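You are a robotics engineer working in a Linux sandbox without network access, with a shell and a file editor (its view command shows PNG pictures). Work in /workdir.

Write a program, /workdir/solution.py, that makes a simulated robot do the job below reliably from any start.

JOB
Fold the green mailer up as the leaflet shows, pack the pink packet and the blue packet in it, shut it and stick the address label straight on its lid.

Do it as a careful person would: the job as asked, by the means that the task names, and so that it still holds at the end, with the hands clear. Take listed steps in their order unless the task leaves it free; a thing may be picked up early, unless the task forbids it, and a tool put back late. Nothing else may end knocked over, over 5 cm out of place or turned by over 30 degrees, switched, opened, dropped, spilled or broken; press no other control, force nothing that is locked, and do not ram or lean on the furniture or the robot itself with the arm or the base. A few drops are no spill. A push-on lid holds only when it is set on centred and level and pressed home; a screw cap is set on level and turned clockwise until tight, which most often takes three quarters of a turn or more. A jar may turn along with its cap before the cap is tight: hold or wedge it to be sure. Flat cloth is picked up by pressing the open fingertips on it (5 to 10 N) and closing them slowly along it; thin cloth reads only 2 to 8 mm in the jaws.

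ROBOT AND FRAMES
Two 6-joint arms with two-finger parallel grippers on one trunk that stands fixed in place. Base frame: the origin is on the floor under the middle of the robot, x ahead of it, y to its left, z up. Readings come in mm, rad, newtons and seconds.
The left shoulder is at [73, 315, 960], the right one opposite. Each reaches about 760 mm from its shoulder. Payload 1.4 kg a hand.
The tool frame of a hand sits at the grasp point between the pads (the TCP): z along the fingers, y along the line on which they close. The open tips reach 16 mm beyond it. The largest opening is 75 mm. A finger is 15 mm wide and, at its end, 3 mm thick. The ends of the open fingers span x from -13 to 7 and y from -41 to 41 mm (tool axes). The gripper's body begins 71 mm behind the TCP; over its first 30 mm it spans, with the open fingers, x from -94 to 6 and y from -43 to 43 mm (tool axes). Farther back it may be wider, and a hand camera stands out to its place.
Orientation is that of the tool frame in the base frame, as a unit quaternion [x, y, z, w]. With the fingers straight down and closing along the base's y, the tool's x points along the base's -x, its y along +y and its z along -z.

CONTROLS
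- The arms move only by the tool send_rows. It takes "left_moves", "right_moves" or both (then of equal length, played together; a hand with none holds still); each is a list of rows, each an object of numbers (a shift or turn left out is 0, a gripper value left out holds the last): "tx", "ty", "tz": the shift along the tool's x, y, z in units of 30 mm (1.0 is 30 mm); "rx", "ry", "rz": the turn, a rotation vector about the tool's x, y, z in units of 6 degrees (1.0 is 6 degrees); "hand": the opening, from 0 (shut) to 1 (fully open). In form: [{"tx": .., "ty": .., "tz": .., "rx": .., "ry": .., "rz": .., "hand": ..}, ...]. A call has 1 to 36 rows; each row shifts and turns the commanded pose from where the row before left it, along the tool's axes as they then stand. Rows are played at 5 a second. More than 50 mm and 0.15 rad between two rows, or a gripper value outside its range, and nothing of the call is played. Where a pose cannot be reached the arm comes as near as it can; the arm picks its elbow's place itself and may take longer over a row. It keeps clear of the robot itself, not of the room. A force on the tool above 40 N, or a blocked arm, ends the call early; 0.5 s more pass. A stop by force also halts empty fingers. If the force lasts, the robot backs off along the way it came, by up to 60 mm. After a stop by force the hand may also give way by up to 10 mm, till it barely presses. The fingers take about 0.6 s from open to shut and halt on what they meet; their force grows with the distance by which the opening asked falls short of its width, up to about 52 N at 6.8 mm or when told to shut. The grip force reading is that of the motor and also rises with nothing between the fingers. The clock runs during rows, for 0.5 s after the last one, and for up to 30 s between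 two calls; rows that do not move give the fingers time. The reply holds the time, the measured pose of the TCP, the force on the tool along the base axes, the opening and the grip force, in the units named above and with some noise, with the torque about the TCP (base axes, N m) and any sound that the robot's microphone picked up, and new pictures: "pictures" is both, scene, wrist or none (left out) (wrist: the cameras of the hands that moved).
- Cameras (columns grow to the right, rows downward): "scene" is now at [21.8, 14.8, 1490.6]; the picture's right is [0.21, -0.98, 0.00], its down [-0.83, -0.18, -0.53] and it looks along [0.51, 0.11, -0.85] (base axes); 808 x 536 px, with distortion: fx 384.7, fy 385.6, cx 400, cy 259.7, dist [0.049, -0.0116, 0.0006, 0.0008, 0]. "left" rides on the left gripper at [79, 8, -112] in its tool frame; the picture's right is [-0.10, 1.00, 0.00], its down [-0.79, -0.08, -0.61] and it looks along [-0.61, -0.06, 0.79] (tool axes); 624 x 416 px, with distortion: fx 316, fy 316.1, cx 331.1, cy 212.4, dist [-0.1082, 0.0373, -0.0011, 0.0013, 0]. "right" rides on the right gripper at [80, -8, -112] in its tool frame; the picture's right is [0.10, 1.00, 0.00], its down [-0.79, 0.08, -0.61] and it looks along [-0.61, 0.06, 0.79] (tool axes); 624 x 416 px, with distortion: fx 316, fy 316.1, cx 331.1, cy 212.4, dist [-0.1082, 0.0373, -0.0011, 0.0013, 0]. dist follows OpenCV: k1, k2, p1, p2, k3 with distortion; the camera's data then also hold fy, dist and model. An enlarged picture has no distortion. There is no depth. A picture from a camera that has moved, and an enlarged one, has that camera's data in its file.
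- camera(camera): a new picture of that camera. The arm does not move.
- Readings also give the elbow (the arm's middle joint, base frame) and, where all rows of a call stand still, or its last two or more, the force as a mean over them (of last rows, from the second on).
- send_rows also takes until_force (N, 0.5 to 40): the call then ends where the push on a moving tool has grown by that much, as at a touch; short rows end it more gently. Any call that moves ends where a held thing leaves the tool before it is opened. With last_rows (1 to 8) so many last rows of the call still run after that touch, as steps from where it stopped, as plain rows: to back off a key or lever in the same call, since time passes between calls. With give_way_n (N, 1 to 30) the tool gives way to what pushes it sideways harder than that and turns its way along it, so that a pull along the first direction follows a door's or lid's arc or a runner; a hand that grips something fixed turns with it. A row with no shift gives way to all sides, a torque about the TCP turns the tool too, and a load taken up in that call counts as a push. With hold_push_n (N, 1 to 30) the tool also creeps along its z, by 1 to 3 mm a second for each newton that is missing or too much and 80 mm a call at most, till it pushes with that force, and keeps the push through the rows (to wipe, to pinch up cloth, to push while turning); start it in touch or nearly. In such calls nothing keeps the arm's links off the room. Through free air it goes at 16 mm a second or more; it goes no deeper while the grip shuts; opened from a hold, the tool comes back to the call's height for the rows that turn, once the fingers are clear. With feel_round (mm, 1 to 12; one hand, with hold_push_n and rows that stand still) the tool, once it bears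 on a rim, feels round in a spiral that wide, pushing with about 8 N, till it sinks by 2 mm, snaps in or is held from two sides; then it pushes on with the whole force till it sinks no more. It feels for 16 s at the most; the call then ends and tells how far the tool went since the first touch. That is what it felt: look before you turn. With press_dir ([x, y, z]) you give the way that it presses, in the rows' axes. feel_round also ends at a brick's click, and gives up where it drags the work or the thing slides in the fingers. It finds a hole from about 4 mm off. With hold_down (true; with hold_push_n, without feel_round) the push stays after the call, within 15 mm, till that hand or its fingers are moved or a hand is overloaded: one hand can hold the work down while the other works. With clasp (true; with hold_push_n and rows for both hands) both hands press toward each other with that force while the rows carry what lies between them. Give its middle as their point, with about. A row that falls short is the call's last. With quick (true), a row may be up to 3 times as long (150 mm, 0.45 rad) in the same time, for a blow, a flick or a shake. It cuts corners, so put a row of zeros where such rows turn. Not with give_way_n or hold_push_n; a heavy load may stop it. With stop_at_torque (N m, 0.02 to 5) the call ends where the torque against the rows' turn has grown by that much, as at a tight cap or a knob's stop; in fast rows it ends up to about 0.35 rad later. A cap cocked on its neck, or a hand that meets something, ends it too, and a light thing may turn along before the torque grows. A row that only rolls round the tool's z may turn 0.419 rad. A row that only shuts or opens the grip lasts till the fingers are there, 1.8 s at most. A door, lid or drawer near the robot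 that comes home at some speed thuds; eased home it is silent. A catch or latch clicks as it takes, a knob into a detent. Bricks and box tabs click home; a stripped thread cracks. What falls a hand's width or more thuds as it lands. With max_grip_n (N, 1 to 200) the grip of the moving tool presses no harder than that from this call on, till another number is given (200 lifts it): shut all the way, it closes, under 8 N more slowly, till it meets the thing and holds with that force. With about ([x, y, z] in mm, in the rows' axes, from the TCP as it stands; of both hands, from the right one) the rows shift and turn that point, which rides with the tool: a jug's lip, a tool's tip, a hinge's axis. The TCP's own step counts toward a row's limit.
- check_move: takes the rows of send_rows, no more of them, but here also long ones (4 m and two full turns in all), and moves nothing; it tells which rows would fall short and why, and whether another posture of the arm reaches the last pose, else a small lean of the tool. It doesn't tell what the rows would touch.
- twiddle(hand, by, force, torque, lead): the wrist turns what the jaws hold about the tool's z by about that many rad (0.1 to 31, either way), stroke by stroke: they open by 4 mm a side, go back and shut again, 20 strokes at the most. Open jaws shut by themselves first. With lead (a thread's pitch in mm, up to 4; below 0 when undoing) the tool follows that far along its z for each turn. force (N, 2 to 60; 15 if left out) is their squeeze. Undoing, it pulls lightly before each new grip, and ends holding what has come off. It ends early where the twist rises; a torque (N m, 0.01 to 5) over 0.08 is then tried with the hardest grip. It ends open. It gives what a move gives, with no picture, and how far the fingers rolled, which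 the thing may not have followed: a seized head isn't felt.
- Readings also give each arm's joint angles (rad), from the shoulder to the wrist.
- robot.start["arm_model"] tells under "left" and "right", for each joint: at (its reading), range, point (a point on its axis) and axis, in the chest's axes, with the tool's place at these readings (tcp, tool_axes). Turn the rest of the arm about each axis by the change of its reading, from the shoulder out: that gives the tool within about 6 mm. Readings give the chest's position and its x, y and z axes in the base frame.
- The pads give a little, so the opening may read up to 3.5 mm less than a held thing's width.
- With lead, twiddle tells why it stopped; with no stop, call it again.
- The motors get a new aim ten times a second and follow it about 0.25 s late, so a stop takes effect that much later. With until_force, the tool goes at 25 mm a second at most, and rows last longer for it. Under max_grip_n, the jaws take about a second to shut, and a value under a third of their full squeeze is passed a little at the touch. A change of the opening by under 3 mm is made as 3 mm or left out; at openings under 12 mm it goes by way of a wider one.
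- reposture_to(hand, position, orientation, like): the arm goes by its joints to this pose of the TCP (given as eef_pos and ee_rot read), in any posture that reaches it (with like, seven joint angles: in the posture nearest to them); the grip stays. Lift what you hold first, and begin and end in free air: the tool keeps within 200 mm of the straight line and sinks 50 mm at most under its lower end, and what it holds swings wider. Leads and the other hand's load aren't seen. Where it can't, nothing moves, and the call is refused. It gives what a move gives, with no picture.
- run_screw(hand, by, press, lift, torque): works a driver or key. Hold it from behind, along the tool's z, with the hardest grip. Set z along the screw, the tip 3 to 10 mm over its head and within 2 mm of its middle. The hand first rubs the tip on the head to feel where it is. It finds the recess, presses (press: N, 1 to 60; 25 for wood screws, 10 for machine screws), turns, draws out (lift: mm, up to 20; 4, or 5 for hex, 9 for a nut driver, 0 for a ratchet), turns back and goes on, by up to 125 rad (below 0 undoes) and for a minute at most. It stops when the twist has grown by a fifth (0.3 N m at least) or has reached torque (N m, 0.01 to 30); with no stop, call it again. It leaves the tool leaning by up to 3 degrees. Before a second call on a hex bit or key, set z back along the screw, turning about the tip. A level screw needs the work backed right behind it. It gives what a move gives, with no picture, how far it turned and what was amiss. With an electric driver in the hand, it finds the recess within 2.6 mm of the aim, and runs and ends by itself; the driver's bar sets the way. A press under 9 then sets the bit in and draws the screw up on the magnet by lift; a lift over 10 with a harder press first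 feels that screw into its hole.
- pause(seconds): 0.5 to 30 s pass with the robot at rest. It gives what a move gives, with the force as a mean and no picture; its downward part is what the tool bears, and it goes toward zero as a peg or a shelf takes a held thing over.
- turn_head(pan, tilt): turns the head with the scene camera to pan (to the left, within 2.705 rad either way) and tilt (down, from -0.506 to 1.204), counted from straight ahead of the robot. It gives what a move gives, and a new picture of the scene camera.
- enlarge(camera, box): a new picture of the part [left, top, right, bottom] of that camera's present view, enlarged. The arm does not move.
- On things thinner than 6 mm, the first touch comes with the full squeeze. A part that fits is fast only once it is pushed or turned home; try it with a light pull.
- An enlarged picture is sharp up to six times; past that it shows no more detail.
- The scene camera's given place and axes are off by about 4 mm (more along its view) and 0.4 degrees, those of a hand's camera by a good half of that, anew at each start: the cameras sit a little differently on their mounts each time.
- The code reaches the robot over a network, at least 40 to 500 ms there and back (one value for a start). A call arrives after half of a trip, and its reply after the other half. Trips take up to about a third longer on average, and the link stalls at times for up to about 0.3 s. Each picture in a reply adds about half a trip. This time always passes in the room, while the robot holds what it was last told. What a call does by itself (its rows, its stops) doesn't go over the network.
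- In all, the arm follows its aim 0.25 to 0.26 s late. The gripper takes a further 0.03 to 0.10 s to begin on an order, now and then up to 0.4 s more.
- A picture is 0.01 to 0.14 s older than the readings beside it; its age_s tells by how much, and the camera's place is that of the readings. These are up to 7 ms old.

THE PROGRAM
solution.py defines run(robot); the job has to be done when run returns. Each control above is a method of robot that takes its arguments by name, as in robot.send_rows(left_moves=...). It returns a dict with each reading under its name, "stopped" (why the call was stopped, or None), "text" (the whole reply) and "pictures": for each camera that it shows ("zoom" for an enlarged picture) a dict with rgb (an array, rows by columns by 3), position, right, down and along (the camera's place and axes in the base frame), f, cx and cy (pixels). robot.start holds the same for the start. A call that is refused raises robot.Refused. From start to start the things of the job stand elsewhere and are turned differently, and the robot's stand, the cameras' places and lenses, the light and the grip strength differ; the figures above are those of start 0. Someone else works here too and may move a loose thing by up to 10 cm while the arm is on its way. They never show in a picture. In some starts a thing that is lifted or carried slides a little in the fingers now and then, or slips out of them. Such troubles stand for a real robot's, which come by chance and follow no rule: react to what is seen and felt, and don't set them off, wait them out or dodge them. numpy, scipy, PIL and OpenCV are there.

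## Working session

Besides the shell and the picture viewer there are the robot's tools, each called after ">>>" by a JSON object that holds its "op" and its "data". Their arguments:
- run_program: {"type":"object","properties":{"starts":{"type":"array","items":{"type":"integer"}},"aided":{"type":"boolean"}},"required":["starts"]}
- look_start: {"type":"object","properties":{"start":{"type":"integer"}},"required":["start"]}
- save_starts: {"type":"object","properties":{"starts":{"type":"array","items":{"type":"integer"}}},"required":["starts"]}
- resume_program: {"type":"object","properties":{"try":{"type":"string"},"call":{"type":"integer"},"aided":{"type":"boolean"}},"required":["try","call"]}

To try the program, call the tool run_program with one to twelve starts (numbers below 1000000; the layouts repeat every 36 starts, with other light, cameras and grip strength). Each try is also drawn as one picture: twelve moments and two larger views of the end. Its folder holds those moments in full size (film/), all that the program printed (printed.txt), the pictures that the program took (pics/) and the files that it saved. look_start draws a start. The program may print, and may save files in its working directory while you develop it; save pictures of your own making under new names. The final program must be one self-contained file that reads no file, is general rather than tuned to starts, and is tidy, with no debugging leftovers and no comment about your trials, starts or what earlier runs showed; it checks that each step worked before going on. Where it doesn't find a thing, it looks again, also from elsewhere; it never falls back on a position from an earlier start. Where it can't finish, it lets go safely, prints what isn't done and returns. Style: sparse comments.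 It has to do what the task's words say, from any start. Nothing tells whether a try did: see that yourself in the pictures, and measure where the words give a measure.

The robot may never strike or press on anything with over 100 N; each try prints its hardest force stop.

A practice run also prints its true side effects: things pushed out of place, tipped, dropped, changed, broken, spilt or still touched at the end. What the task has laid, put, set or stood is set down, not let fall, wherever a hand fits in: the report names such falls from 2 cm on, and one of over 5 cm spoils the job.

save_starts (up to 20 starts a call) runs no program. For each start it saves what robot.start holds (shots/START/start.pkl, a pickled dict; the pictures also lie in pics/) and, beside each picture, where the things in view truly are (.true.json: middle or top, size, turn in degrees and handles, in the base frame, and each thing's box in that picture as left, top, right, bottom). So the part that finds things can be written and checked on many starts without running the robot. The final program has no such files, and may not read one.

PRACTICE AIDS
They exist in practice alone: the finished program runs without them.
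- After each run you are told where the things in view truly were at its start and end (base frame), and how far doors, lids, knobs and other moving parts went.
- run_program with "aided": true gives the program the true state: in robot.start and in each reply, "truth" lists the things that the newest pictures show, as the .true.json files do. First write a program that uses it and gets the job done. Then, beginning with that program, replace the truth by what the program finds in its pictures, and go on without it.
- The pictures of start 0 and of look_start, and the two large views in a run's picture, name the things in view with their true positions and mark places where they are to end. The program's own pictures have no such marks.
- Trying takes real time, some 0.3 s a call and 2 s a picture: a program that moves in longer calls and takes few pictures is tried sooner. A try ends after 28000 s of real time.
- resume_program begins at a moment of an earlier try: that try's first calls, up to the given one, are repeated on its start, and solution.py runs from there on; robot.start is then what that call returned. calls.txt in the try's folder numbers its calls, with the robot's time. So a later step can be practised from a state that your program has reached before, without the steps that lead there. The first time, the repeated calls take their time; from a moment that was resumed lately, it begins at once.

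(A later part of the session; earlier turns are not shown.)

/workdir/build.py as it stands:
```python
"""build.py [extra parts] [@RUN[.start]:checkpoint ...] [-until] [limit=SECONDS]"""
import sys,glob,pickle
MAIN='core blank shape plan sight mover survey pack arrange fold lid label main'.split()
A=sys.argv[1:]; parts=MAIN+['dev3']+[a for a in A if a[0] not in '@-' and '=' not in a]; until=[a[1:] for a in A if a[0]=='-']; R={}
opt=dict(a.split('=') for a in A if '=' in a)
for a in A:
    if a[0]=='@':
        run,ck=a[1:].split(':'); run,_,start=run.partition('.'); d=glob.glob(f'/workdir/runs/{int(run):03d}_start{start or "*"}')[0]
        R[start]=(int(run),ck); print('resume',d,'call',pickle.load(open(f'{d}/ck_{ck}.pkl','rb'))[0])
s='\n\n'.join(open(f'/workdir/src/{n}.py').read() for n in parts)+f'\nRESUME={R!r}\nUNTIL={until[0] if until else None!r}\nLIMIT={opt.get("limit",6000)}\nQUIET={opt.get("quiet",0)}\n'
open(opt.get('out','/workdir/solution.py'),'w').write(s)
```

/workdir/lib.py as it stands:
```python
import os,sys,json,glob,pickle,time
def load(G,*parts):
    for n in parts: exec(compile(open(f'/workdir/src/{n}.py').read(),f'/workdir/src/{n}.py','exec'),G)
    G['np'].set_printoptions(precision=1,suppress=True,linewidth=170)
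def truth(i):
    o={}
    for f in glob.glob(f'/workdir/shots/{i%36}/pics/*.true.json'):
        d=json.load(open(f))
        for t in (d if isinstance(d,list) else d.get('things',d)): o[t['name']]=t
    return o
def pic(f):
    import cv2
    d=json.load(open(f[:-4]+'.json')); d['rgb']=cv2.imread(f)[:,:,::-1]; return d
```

```bash
cd /workdir && ls && wc -l src/*.py
```

```text
build.py
calib0.py
calib1.py
calib2.py
calib3.py
calib4.py
calib5.py
ck.py
dry.py
dryall.sh
ed.py
final.py
fit25.py
gen_cal.py
kin.py
last.sh
lib.py
mont.py
pics
rect.py
rep.sh
runs
scan.py
shots
show.sh
solution.py
src
start0
stiff.py
sum.sh
summ.py
tmp
   220 src/arrange.py
    79 src/blank.py
     5 src/cal25.py
   353 src/core.py
    74 src/dev.py
    79 src/dev2.py
   109 src/dev3.py
    15 src/e1.py
    44 src/e10.py
    23 src/e11.py
    52 src/e12.py
    20 src/e2.py
    22 src/e3.py
    29 src/e4.py
    57 src/e5.py
    13 src/e6.py
    35 src/e7.py
    18 src/e8.py
    23 src/e9.py
    82 src/ex.py
    14 src/f1.py
   375 src/fold.py
    21 src/g1.py
     6 src/g2.py
    30 src/g3.py
    21 src/h1.py
    20 src/h2.py
    20 src/k1.py
   113 src/label.py
   211 src/lid.py
    82 src/main.py
   185 src/mover.py
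    98 src/pack.py
   102 src/plan.py
    63 src/shape.py
   249 src/sight.py
   237 src/survey.py
    39 src/t0.py
     1 src/x1.py
    19 src/x2.py
    13 src/x3.py
  3271 total
```

```bash
cd /workdir && cat src/fold.py
```

```text
def rested(place, angles):
    return shifted(place, UP * (TABLE + CARD / 2 - apply(place, card_points(tuple(angles.items())))[:, 2].min()))


def squared(side):
    return {(part, side): 90 for part in ("outer", "top", "inner", "front ear", "back ear")}


def side_wall(side):
    return "base", *squared(side)


PIN = [(20, -10, 45), (35, 15, 55), (0, -40, 30), (90, -20, 130)]
SQUEEZE = [(19, 12, 25), (-25, -45, -5)]
# The three crease angles of a side wall; the hand's lean and opening; its push on the card and toward the box.
ROLL = [(40, 0, 0, 55, 0, 0.8, 0), (58, 2, 1, 55, 0, 1.3, 0), (76, 3, 2, 55, 0, 1.5, 0), (90, 6, 5, 55, 0, 2.2, 0),
        (91, 8, 7, 55, 70, 2.3, 0), (92, 18, 15, 50, 70, 3.2, 0), (89, 30, 25, 45, 70, 3.4, -0.5), (85, 42, 35, 40, 70, 3.6, -0.3),
        (83, 54, 45, 34, 68, 3.8, 0), (83, 63, 55, 26, 60, 4.0, 1), (84, 70, 65, 18, 50, 4.0, 2.5), (86, 76, 72, 10, 38, 4.0, 3.5)]


class Folder(Arranger):
    def nudging(self, angles, panel, along, depth, R, opening=0.0, finger=0, free=1, moments=None):
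        """A fingertip on a panel's outer face, `depth` in from its edge, holding its crease at that angle."""
        angles = {**self.angles, **angles}
        _, crease, away, _ = PANELS[panel]
        T = panel_pose(panel, angles)
        out, normal = T[:3, :2] @ away, T[:3, 2]
        edge = apply(T, [*(crease + np.multiply(away, panel_size(panel)[1]) + along * np.abs(away[::-1])), 0])
        flanks = np.concatenate([(FINGER[4:8] * [1, s, 1] - TIP) @ R.T for s in ([finger] if finger else [1, -1])])
        ride = np.clip(np.arctan2(flanks @ normal, flanks @ out).max(), 0, 1.2) if R[:, 2] @ out < 0 else 0
        corner = 5.5 * abs(R[:, 0] @ normal) + (1.2 if finger else 2.5) * abs(R[:, 1] @ normal)
        tip = edge - depth * (math.cos(ride) * out + math.sin(ride) * normal) - corner * normal
        contact = edge if ride else tip
        moments = {panel: crease_moment(panel, angles[panel], self.angles[panel]), **(moments or {})}
        levers = np.array([cross(axis, contact - point) for point, axis in (crease_line(name, angles) for name in moments)])
        force = np.linalg.solve(levers.T @ levers + 60 * np.eye(3), levers.T @ list(moments.values()))
        at, turned = TIP + [0, finger * (opening / 2 + 1.2), 0], self.place[:3, :3]
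        axes = np.array([normal, out, cross(normal, out)]) @ turned.T
        return Touch(self.place @ posed(R, tip, at), opening, turned @ force, at, (), axes, free, depth + 10)

    def pinning(self, side, u, right, back, spin):
        pose = self.place @ posed(leaning(right, back, spin, side), [side * u, 0, CARD + 2])
        return {self.hand(side): Touch(pose, force=-20 * UP, near=25)}

    def lift_front(self):
        """With one fingertip pressed on the base and the other against the front wall's edge, tip the hand till the crease gives."""
        def spanning(tilt, finger, v, height, push, side, u, lean):
            at = TIP + [0, side * finger * 36.5, 0]
            pose = self.place @ posed(turn([-1, 0, 0], tilt) @ leaning(lean, 0, 90, side), [side * u, v, height + 5 * abs(sin(lean))], at)
            return {self.hand(side): Touch(pose, 72, -push * UP, at, ("base", "front"))}

        states = (-6, 1, -131, 44, 0), (-2.5, -1, -45, 3, 23), (29, -1, -45, 3, 23)
        way = self.prepare("lift the front wall", lambda *s: [self.stage(spanning(*state, *s)) for state in states],
                           [(45, 28, 65), (0, -10, 30)], ways=[(1,), (-1,)])
        arm = self.hand(way[0])
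        self.approach(arm, spanning(-6, 1, -131, 4, 0, *way)[arm], 40 * UP, self.glance)
        self.glide(spanning(-6, 1, -130, 0, 0.5, *way), spanning(-6, 1, -118, 0.5, 0, *way), step=2)
        self.settle(arm, tries=1)
        self.snap("nudged", arm.name)
        level = spanning(*states[1], *way)[arm]
        self.glide({arm: backed(level, NONE)}, {arm: level._replace(at=0.83 * level.at + 0.17 * TIP)}, rows=4)
        self.hold(arm, 3, 0, max_grip_n=14)
        self.snap("shut", arm.name)
        if arm.opening < 55:
            raise Failed("the finger missed the front wall's edge")
        with suppress(Failed):
            self.glide(*[{arm: spanning(tilt, *states[2][1:], *way)[arm]._replace(opening=0)} for tilt in range(2, 30, 3)])
        self.snap("tipped", arm.name)
        self.hold(arm, 2, 1)
        self.glide(spanning(24, -1, -45, 6, 0, *way), spanning(10, -1, -52, 55, 0, *way), rows=3, max_grip_n=200)
        self.angles["front"] = 10

    def raise_front(self):
        left, right = self.arms

        def pushed(angle, u, entry, lean, back, *pin):
            lean, depth = np.interp(angle, [22, 80], [entry, lean]), np.interp(angle, [3, 16, 35, 60], [0, 8, 8, 15])
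            touch = self.nudging({"front": angle}, "front", u, depth - 6 * abs(sin(lean)) * (angle < 20), leaning(lean, back, 90), 32, 1)
            held = Touch(self.place @ posed(leaning(*pin, -1), [-18, 32, CARD + 2]), force=-20 * UP, near=25)
            return self.stage({right: touch, left: held}, {"front": angle})

        def stages(*settings):
            course = [pushed(angle, *settings) for angle in (rest, 90, 158)]
            before = [backed(course[0].hands[right], height * UP - 10 * self.place[:3, 1]) for height in (55, 0)]
            return [self.stage({**course[0].hands, right: touch}) for touch in before] + course

        rest = self.angles["front"]
        settings = self.prepare("raise the front wall", stages, [(35, 20, 55), (0, -15, 15), (25, 0, 45), (-30, -45, -25)] + PIN[1:])
        first = pushed(rest, *settings).hands
        self.press({left: first[left]})
        self.glance()
        first = pushed(rest, *settings).hands
        self.approach(right, backed(first[right], -10 * self.place[:3, 1]), 45 * UP)
        self.glide({right: first[right]}, step=4)
        self.guide([{right: pushed(a, *settings).hands[right]} for a in (*range(22, 143, 12), 150, 158) if a > rest],
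                   give=4, astray=11.5, optional=2)
        self.snap("front", "right")
        self.robot.pause(seconds=18)
        self.angles.update({"front": 93, ("front ear", 1): -22, ("front ear", -1): -22})
        free = backed(pushed(85, *settings).hands[right], NONE)
        self.glide({right: pushed(128, *settings).hands[right]}, {right: free}, {right: backed(free, -45 * free.pose[:3, 2])}, rows=3)
        self.leave(left, 80 * UP)

    def raise_back(self):
        """Break the back crease by lifting the base, take the lid while it hangs in the air, and pull the back wall over by it."""
        left, right = self.arms
        broken, tipped_by = 30.0, min(45, self.angles["base"])

        def lifting(angle, u, slant, *pin):
            angles = {"base": angle, "back": angle, "front": np.interp(angle, [tipped_by + 10, 58], [self.angles["front"], 46])}
            axes = (self.place @ panel_pose("base", angles))[:3, [2, 1, 0]].T
            force = axes[0] * (crease_moment("back", angle, tipped_by) / 118 + 0.2)
            held = Touch(self.place @ posed(leaning(*pin, -1), [-45, 76, CARD + 2]), force=-14 * UP, near=25)
            pinch = self.front_grip(self.place, angles, u, slant)._replace(force=force, axes=axes, free=1)
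            return self.stage({right: pinch, left: held}, angles)

        def both(place, angles, u, slant, v, skew, loaded=False):
            angles = {**self.angles, "base": 0, **angles}
            lid = place @ panel_pose("lid", angles) @ gripping(-62.5, v, -skew)
            crease = apply(inverse(lid) @ place, crease_line("lid", angles)[0] + [u, 0, 0])
            wall = (place @ panel_pose("back", angles))[:3, [2, 1, 0]].T
            bend = crease_moment("back", angles["back"], broken) + np.interp(angles["back"], [140, 157], [0, 130])
            unbend = crease_moment("lid", angles["lid"], 0)
            pushes = [(bend - unbend) / 63, min(-bend / 118 - 0.5, (bend - unbend) / 63 * cos(angles["back"]))]
            force = np.linalg.lstsq([wall[0], place[:3, 2]], pushes, rcond=None)[0] * loaded
            counter = -force * [1, 1, angles["back"] < 80] - loaded * UP * (angles["back"] >= 80)
            pinch = self.front_grip(place, angles, u, slant)._replace(force=counter, axes=place[:3, [1, 0, 2]].T, free=1)
            return self.stage({left: Touch(lid, 0, force, crease, ("lid", ("wing", -1)), wall, 1), right: pinch}, angles, place)

        def taking(tilt, roll, yaw, pull, sag, *grips, swung=1.0):
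            R = turn(UP, swung * yaw) @ turn([0, 1, 0], roll) @ turn([-1, 0, 0], tilt + 0.8 * roll + broken)
            angles = {**self.angles, "base": 0, "front": 85 - sag, "back": broken}
            return both(rested(self.place @ posed(R, [0, -59 - pull, 0], [0, -59, 0]), angles), angles, *grips)

        def bending(angle, *grips):
            angles = {"front": np.interp(angle, [95, 157], [82, 66]), "back": angle, "lid": np.interp(angle, [95, 157], [0, -50])}
            return both(self.place, angles, *grips, loaded=True)

        def lowering(share, take, *grips):
            angles = {**take.angles, "front": 82, "back": 80}
            angles = {name: angle + share * (angles[name] - angle) for name, angle in take.angles.items()}
            return both(rested(blend(take.place, self.place, share), angles), angles, *grips, loaded=True)

        def stages(*settings):
            take, grips = taking(*settings), settings[5:]
            wide = take.hands[left]._replace(opening=WIDEST)
            eased = both(self.place, {"back": 92, "lid": -22}, *grips)
            out = backed(eased.hands[left], -85 * eased.hands[left].pose[:3, 2], opening=WIDEST)
            passed = [taking(*settings, swung=share)._replace(hands={}) for share in (0.35, 0.7)]
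            passed += [stage._replace(hands={right: stage.hands[right]})
                       for stage in (lifting(58, *grips[:2], 0, 0, 0), taking(*settings, swung=0))]
            reaching = [take._replace(hands={**take.hands, left: t}) for t in (wide, backed(wide, -85 * take.place[:3, 0]))]
            pulling = [lowering(0.35, take, *grips), lowering(0.7, take, *grips), bending(110, *grips), bending(157, *grips)]
            return [*reaching, *pulling, eased._replace(hands={left: out}), *passed]

        hang_ranges = [(5, -5, 30), (15, 0, 35), (0, -40, 40), (0, -60, 100), (15, 0, 30)]
        grip_ranges = [(10, -30, 50), (25, -10, 45), (180, 160, 205), (20, -10, 40)]
        settings = self.prepare("raise the back wall", stages, hang_ranges + grip_ranges)
        grips = settings[5:]
        pin = self.plan("break the back crease", lambda *s: [lifting(a, *grips[:2], *s) for a in (tipped_by, 58)],
                        [(40, 15, 60), (0, -30, 40), (60, -30, 130)])
        first = lifting(tipped_by, *grips[:2], *pin).hands
        self.grasp(right, first[right], -60 * first[right].pose[:3, 2], check=self.glance)
        self.press({left: first[left]}, -70 * first[left].pose[:3, 2])
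        self.guide([{right: lifting(a, *grips[:2], *pin).hands[right]} for a in np.linspace(tipped_by + 8, 58, 6)], limit=3)
        self.snap("broken")
        self.glide(*[{right: backed(lifting(a, *grips[:2], *pin).hands[right], NONE)} for a in (48, 39, broken)])
        target, rests, eased = self.place, self.angles, lifting(broken, *grips[:2], *pin)
        drawn, take = taking(*settings, swung=0), taking(*settings)
        try:
            self.angles = eased.angles
            self.leave(left, -90 * first[left].pose[:3, 2])
            self.rest(left)
            self.glide(*[{right: stage.hands[right]._replace(force=0.4 * UP)} for stage in (drawn, take)])
            self.settle(right, tries=1)
            if right.opening < 1:
                raise Failed("the blank slipped from the fingers")
            self.place, self.angles = take.place, take.angles
            hanging = fit_card(self.card_view(take.place), take.place, take.angles, right.pose[:3, 3])
            self.noted("glance", self.seen, hanging)
            self.noted("lid off", (inverse(take.hands[left].pose) @ both(hanging.place, hanging.angles, *grips).hands[left].pose)[:3, 3])
            if sound(hanging):
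                self.place, self.angles = hanging.place, hanging.angles
            self.grasp(left, both(self.place, {}, *grips).hands[left], -85 * take.place[:3, 0], WIDEST)
        except Failed:
            self.withdraw(left)
            if right.opening >= 1:
                self.glide({right: drawn.hands[right]}, {right: backed(eased.hands[right], NONE)}, step=8)
            raise
        finally:
            self.place, self.angles = target, rests
        self.glide(*[lowering(share, take, *grips).hands for share in np.linspace(0.1, 1, 10)])
        self.snap("down")
        self.angles.update({"base": 0, "back": 92, "lid": -22, ("back ear", 1): -22, ("back ear", -1): -22})
        self.guide([bending(angle, *grips).hands for angle in (90, 104, 118, 130, 140, 149, 157)], limit=4, give=10, optional=2)
        self.snap("bent")
        self.robot.pause(seconds=18)
        rest = both(target, {}, *grips).hands
        self.glide(rest, rows=8)
        self.leave(left, -85 * rest[left].pose[:3, 2], WIDEST)
        self.leave(right, 65 * UP, 30)

    def fold_ear(self, wall, side):
        arm, ear, way = self.hand(side), (wall + " ear", side), 1 if wall == "back" else -1
        start = self.angles[ear]

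        def touch(angle, right, back, spin, swing):
            R = turn(UP, -side * way * swing * (1 - angle / 145)) @ leaning(right, back, spin, side)
            push = self.nudging({ear: angle, wall: upright(angle)}, ear, way * 81, np.interp(angle, [0, 50], [17, 20]), R)
            return push._replace(force=0.85 * push.force - UP * np.interp(angle, [60, 110], [0, 1.2]))

        def upright(angle):
            return np.interp(angle, [0, 60], [self.angles[wall], 90])

        def stages(*settings):
            first, holder = touch(start, *settings[:4]), self.pinning(-side, *settings[4:])
            return [self.stage({arm: backed(first, 30 * first.axes[1] - 10 * first.axes[0]), **holder})] + [
                self.stage({arm: touch(a, *settings[:4]), **holder}, {ear: a, wall: upright(a)}) for a in (start, 40, 90, 145)]

        leans = [(45, 25, 72), (-10, -35, 35), (-40, -100, 130), (0, -30, 30)]
        others = [(*lean, *(liked for liked, _, _ in PIN)) for lean in ((50, 0, -80, 0), (65, 0, 20, 0))]
        lean, pin = np.split(np.array(self.prepare("fold an ear", stages, leans + PIN, others)), 2)
        self.press(self.pinning(-side, *pin))
        self.glance()
        first = touch(start, *lean)
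        self.approach(arm, backed(first, -10 * first.axes[0]), 30 * first.axes[1])
        self.guide([{arm: touch(angle, *lean)} for angle in np.linspace(start, 145, 11)[1:]], limit=3, give=1.5, astray=15)
        self.robot.pause(seconds=6)
        self.snap("ear", arm.name)
        self.angles[ear] = self.angles[wall] = 82
        last = touch(62, *lean)
        self.glide(*[{arm: touch(angle, *lean)} for angle in (125, 105, 85)], {arm: backed(last, NONE)})
        self.leave(arm, -30 * last.pose[:3, 2])
        self.rest(arm)
        self.leave(self.hand(-side), 70 * UP)

    def rock(self, side):
        """Bend a side flap up by tipping the box onto it."""
        arm = self.hand(side)

        def rocked(angle, u, slant, wall=self.angles["front"]):
            place = self.place @ tipped([side * 88.5, 0, CARD / 2], [0, side, 0], angle)
            grip = self.front_grip(place, {"front": wall}, u, slant, side)
            edge = apply(inverse(grip.pose) @ self.place, [side * 135, -50, 0])
            return self.stage({arm: grip._replace(force=-UP * min(4.5, angle / 4), at=edge)}, {("outer", side): angle}, place)

        most, *grip = self.prepare("tip the box", lambda most, *grip: [rocked(a, *grip) for a in (0, most / 2, most)],
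                                   [(64, 50, 66), (0, -45, 45), (-10, -35, 25)])
        level, angles = rocked(0, *grip).hands[arm], np.linspace(0, most, 7)
        self.grasp(arm, level, -60 * level.pose[:3, 2], 30, self.glance)
        self.glide(*[rocked(angle, *grip).hands for angle in angles[1:]])
        self.snap("rocked")
        self.robot.pause(seconds=4)
        self.glide(*[{arm: backed(rocked(angle, *grip).hands[arm], NONE)} for angle in angles[-2::-1]], rocked(0, *grip, 92).hands)
        self.angles["outer", side] = sprung_back(most)
        self.leave(arm, 65 * UP, 30)

    def stand_back(self):
        """Draw the back wall upright by one of its ears, so that they lie low enough for the side walls to fold over them."""
        def drawn(angle, push, side, slant):
            ear = "back ear", side
            pose = self.place @ panel_pose(ear, {**self.angles, "back": angle}) @ gripping(side * 113, 97, -90 - side * slant, -side)
            return self.stage({self.hand(side): Touch(pose, force=-push * UP, on=(ear,))}, {"back": angle})

        def stages(*grip):
            first = drawn(start, 0, *grip)
            return [first._replace(hands={arm: t._replace(opening=30) for arm, t in first.hands.items()}), drawn(91, 3, *grip)]

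        start = self.angles["back"]
        open_sides = [(side,) for side in (1, -1) if self.angles["top", side] < 20]
        grip = self.prepare("stand the back wall up", stages, [(25, 5, 45)], ways=open_sides)
        (arm, first), = drawn(start, 0, *grip).hands.items()
        self.grasp(arm, first, -55 * first.pose[:3, 2], 30, self.glance)
        self.glide(drawn(91, 3, *grip).hands, rows=6)
        self.snap("stood", arm.name)
        self.angles["back"] = 89
        self.leave(arm, -55 * arm.goal[:3, 2], 24)

    def roll_side(self, side):
        """Raise a side flap and roll it over the ears; one that is curled already is first stood up by the outer finger."""
        arm = self.hand(side)
        outer, top, inner = (("outer", side), ("top", side), ("inner", side))
        curled = self.angles[top] + self.angles[inner] > 55

        def rolled(wall, strip, fold, lean, opening, push, inward, v, back, *pin):
            angles, R = {outer: wall, top: strip, inner: fold}, leaning(lean, back, 0, side)
            if push is None:
                touch = self.nudging(angles, outer, v, 25, R, opening, -side)
            else:
                touch = self.nudging(angles, inner, v, 22, R, opening, side, 1 + (strip > 25))
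                touch = touch._replace(force=push * touch.axes[0] - inward * side * self.place[:3, 0])
            return self.stage({arm: touch._replace(on=(outer, top, inner)), **self.pinning(-side, *pin)}, angles)

        def stages(*settings):
            first, *later = (rolled(*course[i], *settings) for i in (0, len(course) // 3, -5, -3, -1))
            before = backed(first.hands[arm], away - 8 * first.hands[arm].axes[0])
            return [self.stage({**first.hands, arm: before}), *later, *self.locking(side, *settings)]

        start, away = [self.angles[part] for part in (outer, top, inner)], 32 * side * self.place[:3, 0]
        if curled:
            course = [(wall, *start[1:], 55, 72, None, 0) for wall in np.linspace(min(start[0], 70), 88, 5)]
            course += [(87, 55, 35, 36, 55, 3, 0), *ROLL[8:]]
        else:
            course = [(*start, 55, 0, 0, 0)]
            course += [(state[0], *np.maximum(state[1:3], start[1:]), *state[3:]) for state in ROLL if state[0] > min(start[0] + 5, 80)]
        settings = self.prepare("roll a side wall", stages, SQUEEZE + PIN)
        self.press(self.pinning(-side, *settings[2:]))
        self.glance()
        steps = [{arm: rolled(*state, *settings).hands[arm]} for state in course]
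        self.approach(arm, backed(steps[0][arm], -8 * steps[0][arm].axes[0]), away)
        upright, self.clicks = 5 if curled else -7, 0
        self.guide(steps[1:upright], limit=1)
        self.snap("up", arm.name)
        self.guide(steps[upright:-3], limit=3)
        self.snap("over", arm.name)
        self.guide(steps[-3:], limit=3)
        self.snap("rolled", arm.name)
        self.lock_side(side, *settings[:2])

    def retake_side(self, side):
        """Take a side wall that stands doubled but unlocked from above, and lock it."""
        self.angles.update({("top", side): 78, ("inner", side): 102})
        v, back, *pin = self.prepare("take a side wall", partial(self.locking, side), SQUEEZE + PIN)
        self.press(self.pinning(-side, *pin))
        self.glance()
        astride = self.squeezing(side, v, back, 0, 0)._replace(opening=42)
        self.approach(self.hand(side), astride, -60 * astride.pose[:3, 2])
        self.lock_side(side, v, back)

    def locked(self, side):
        return self.angles["inner", side] == 90

    def squeezing(self, side, v, back, lean, lift):
        pose = self.place @ posed(leaning(lean, back, 0, side), [side * 90, v, 26], TIP - [0, side * 4.5, 0])
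        return Touch(pose, 0, lift * UP, on=side_wall(side))

    def seating(self, side, push, opening=0):
        return Touch(self.place @ posed(leaning(0, -49, 0, side), [side * 85.5, -44, 67], PALM), opening, -push * UP, PALM, side_wall(side))

    def locking(self, side, v, back, *pin):
        touches = self.squeezing(side, v, back, 22, 4), backed(self.seating(side, 0), 12 * UP, force=-28 * UP)
        return [self.stage({self.hand(side): touch, **self.pinning(-side, *pin)}, squared(side)) for touch in touches]

    def lock_side(self, side, v, back):
        """Squeeze the rolled flap into a double wall, ease its tabs over the floor, and press them home with the palm."""
        arm, level = self.hand(side), self.squeezing(side, v, back, 0, -1)
        self.glide({arm: level}, rows=6, max_grip_n=200)
        self.noted("shut", 10 * arm.opening, self.hand(-side).force)
        for lean in (8, 12, 16, 22, 28):
            if arm.opening < 11:
                break
            self.glide({arm: self.squeezing(side, v, back, lean, 4)}, rows=4)
            self.noted("lean", lean, 10 * arm.opening, self.hand(-side).force, arm.force)
            self.glide({arm: level}, rows=4)
            self.noted("level", 10 * arm.opening, self.hand(-side).force)
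        self.snap("squeezed", arm.name)
        if not 6 < arm.opening < 12:
            raise Failed("a side wall does not close")
        self.hold(arm, 3, 0, max_grip_n=9)
        self.glide({arm: self.seating(side, 10)}, rows=8)
        for push in (24, 27, 30):
            self.glide({arm: self.seating(side, push)}, rows=5)
            self.noted("seat", push, arm.miss(PALM), arm.force)
            if self.clicks:
                break
        self.snap("clicked", arm.name)
        self.glide({arm: self.seating(side, 24, 14)}, {arm: self.seating(side, 24, 20)}, {arm: self.seating(side, 0, 20)}, rows=3)
        self.glide({arm: backed(self.seating(side, 0, 20), 75 * UP)}, max_grip_n=200)
        if not self.clicks:
            raise Failed("the tabs of a side wall did not click")
        self.angles.update(squared(side))
        if self.locked(-side):
            self.angles.update(front=90, back=90)
        self.rest(arm)
        self.leave(self.hand(-side), 70 * UP)
```

```bash
cd /workdir && cat src/main.py src/x3.py && (timeout 280 python3 dry.py 102:392:12 2>&1 | tail -20) 
```

```text
SIDES = {1: "right", -1: "left"}
# A computation that breaks down on a poor picture fails its step like any other mishap.
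MISHAPS = Failed, ValueError, IndexError, cv2.error


class Worker(Labeller):
    def __init__(self, robot):
        super().__init__(robot)
        self.tries = Counter()

    def remaining(self):
        """The steps still to be done, each with its name and the creases that it works on, or None if the next follows at once."""
        angles = self.angles
        if not self.sightings:
            yield "find the things", self.calibrate, []
        if len(self.contacts) < 2:
            yield "lay the blank out", self.lay_out, []
        if angles["front"] < 12.5 - 1.5 * self.tries["lift the front wall"]:
            yield "lift the front wall", self.lift_front, ["front"]
        for wall, action, more in (("front", self.raise_front, []), ("back", self.raise_back, ["base"])):
            if angles[wall] < (76 if angles["back"] < 40 else 66) and max(angles[wall + " ear", side] for side in SIDES) < 40:
                yield f"raise the {wall} wall", action, [*more, wall, (wall + " ear", 1), (wall + " ear", -1)]
        for side in (-1, 1):
            for wall in ("back", "front"):
                if angles[wall + " ear", side] < 65 and angles["outer", side] < 15:
                    yield f"fold the {SIDES[side]} {wall} ear", partial(self.fold_ear, wall, side), [(wall + " ear", side)]
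        for side in (1, -1):
            bent = angles["outer", side] > 19 - 3 * self.tries[f"bend the {SIDES[side]} side up"]
            stooping = angles["back"] < (82 if bent else 86) - 3 * self.tries["stand the back wall up"]
            if stooping and angles["top", -1] < 20:
                yield "stand the back wall up", self.stand_back, []
            if not bent:
                yield f"bend the {SIDES[side]} side up", partial(self.rock, side), [("outer", side)]
            if not self.locked(side):
                action = self.retake_side if angles["outer", side] > 78 else self.roll_side
                yield f"lock the {SIDES[side]} side", partial(action, side), [("top", side)]
        for colour in PACKETS:
            if colour not in self.packed:
                yield f"pack the {colour} packet", partial(self.pack, colour), []
        if angles["lid"] < 61:
            for name, flap, side in (("right wing", ("wing", 1), 1), ("left wing", ("wing", -1), -1), ("tuck flap", "tuck", -1)):
                if angles[flap] < 40 and angles["lid"] < 3 and not self.wings_in:
                    yield f"crease the {name}", partial(self.crease, flap, side), [flap]
            for side in SIDES:
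                if side not in self.wings_in:
                    yield f"fold the {SIDES[side]} wing in", partial(self.flatten_wing, side), ["lid"]
            yield "tuck the lid in", self.shut_lid, ["lid", "tuck"]
        if angles["lid"] < 90:
            yield "press the lid shut", self.press_lid, ["lid"]
        if not self.label_hold:
            yield "take the label", self.take_label, None
        if not self.label_laid:
            yield "stick the label on", self.lay_label, []
        if not self.label_rubbed:
            yield "rub the label down", self.rub_label, []

    def work(self):
        while step := next(self.remaining(), None):
            name, action, creases = step
            self.tries[name] += 1
            if self.tries[name] > 5:
                raise Failed(f"five tries to {name} have failed")
            self.noted("step", name)
            try:
                action()
                if creases is None:
                    continue
                self.rest()
            except (*MISHAPS, self.robot.Refused) as failure:
                print(f"Could not {name}: {failure}.")
                self.noted("failed", failure)
                self.withdraw(*self.arms)
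            self.look(*creases or [])


def run(robot):
    worker = Worker(robot)
    try:
        worker.work()
    except (*MISHAPS, robot.Refused) as failure:
        worker.withdraw(*worker.arms)
        print(f"Stopped, as {failure}. Not done: {', '.join(name for name, _, _ in worker.remaining())}.")
_lock=Folder.lock_side; BROKEN=set()
def lock_side(self,side,v,back):
    S=int(os.getcwd().split('start')[1]) if 'start' in os.getcwd() else 400
    if S<380 or side in BROKEN: return _lock(self,side,v,back)
    BROKEN.add(side)
    if (S%2==0)==(side<0): raise Failed('BREAK before squeeze')
    def seating(side,push,opening=0):
        if push==10:
            self.glide({self.hand(side):backed(Folder.seating(self,side,0),5*UP)},rows=8); raise Failed('BREAK in seating')
    self.seating=seating
    try: _lock(self,side,v,back)
    finally: del self.seating
Folder.lock_side=lock_side
== lock the right side [392, 69, 740] -71 0 s cpu 0
  plan take a side wall [19, -25, 20, 36, 0, 89] {}
  shut 0.0 [-0. -0. -1.]
  seat 24 [-1.  1. -0.] [-1.  0. -2.]
== stand the back wall up [392, 69, 740] -71 39 s cpu 1
```

```bash
cd /workdir && (timeout 280 python3 dry.py 102:384:15 2>&1 | tail -20); python3 final.py tmp/check.py
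```

```text
== lock the left side [429, -22, 740] -79 0 s cpu 0
  plan roll a side wall [19, -25, 20, 35, 0, 90] {}
  shut 0.0 [ 2. -1.  1.]
  seat 24 [-1. -1. -0.] [ 0. -0. -0.]
== pack the pink packet [429, -22, 740] -79 52 s cpu 1
unused ['_', 'run']
idle slack 207 ['self']
idle resync 261 ['self']
idle rows 271 ['self']
idle parted 287 ['self']
idle sweep 328 ['self']
2342 lines 120542 chars; over 120: 119 over 140: 0 max 140
```

```bash
cd /workdir && rm -f tmp/STOP && python3 build.py x3 limit=7500 quiet=1
```

```text
(no output)
```

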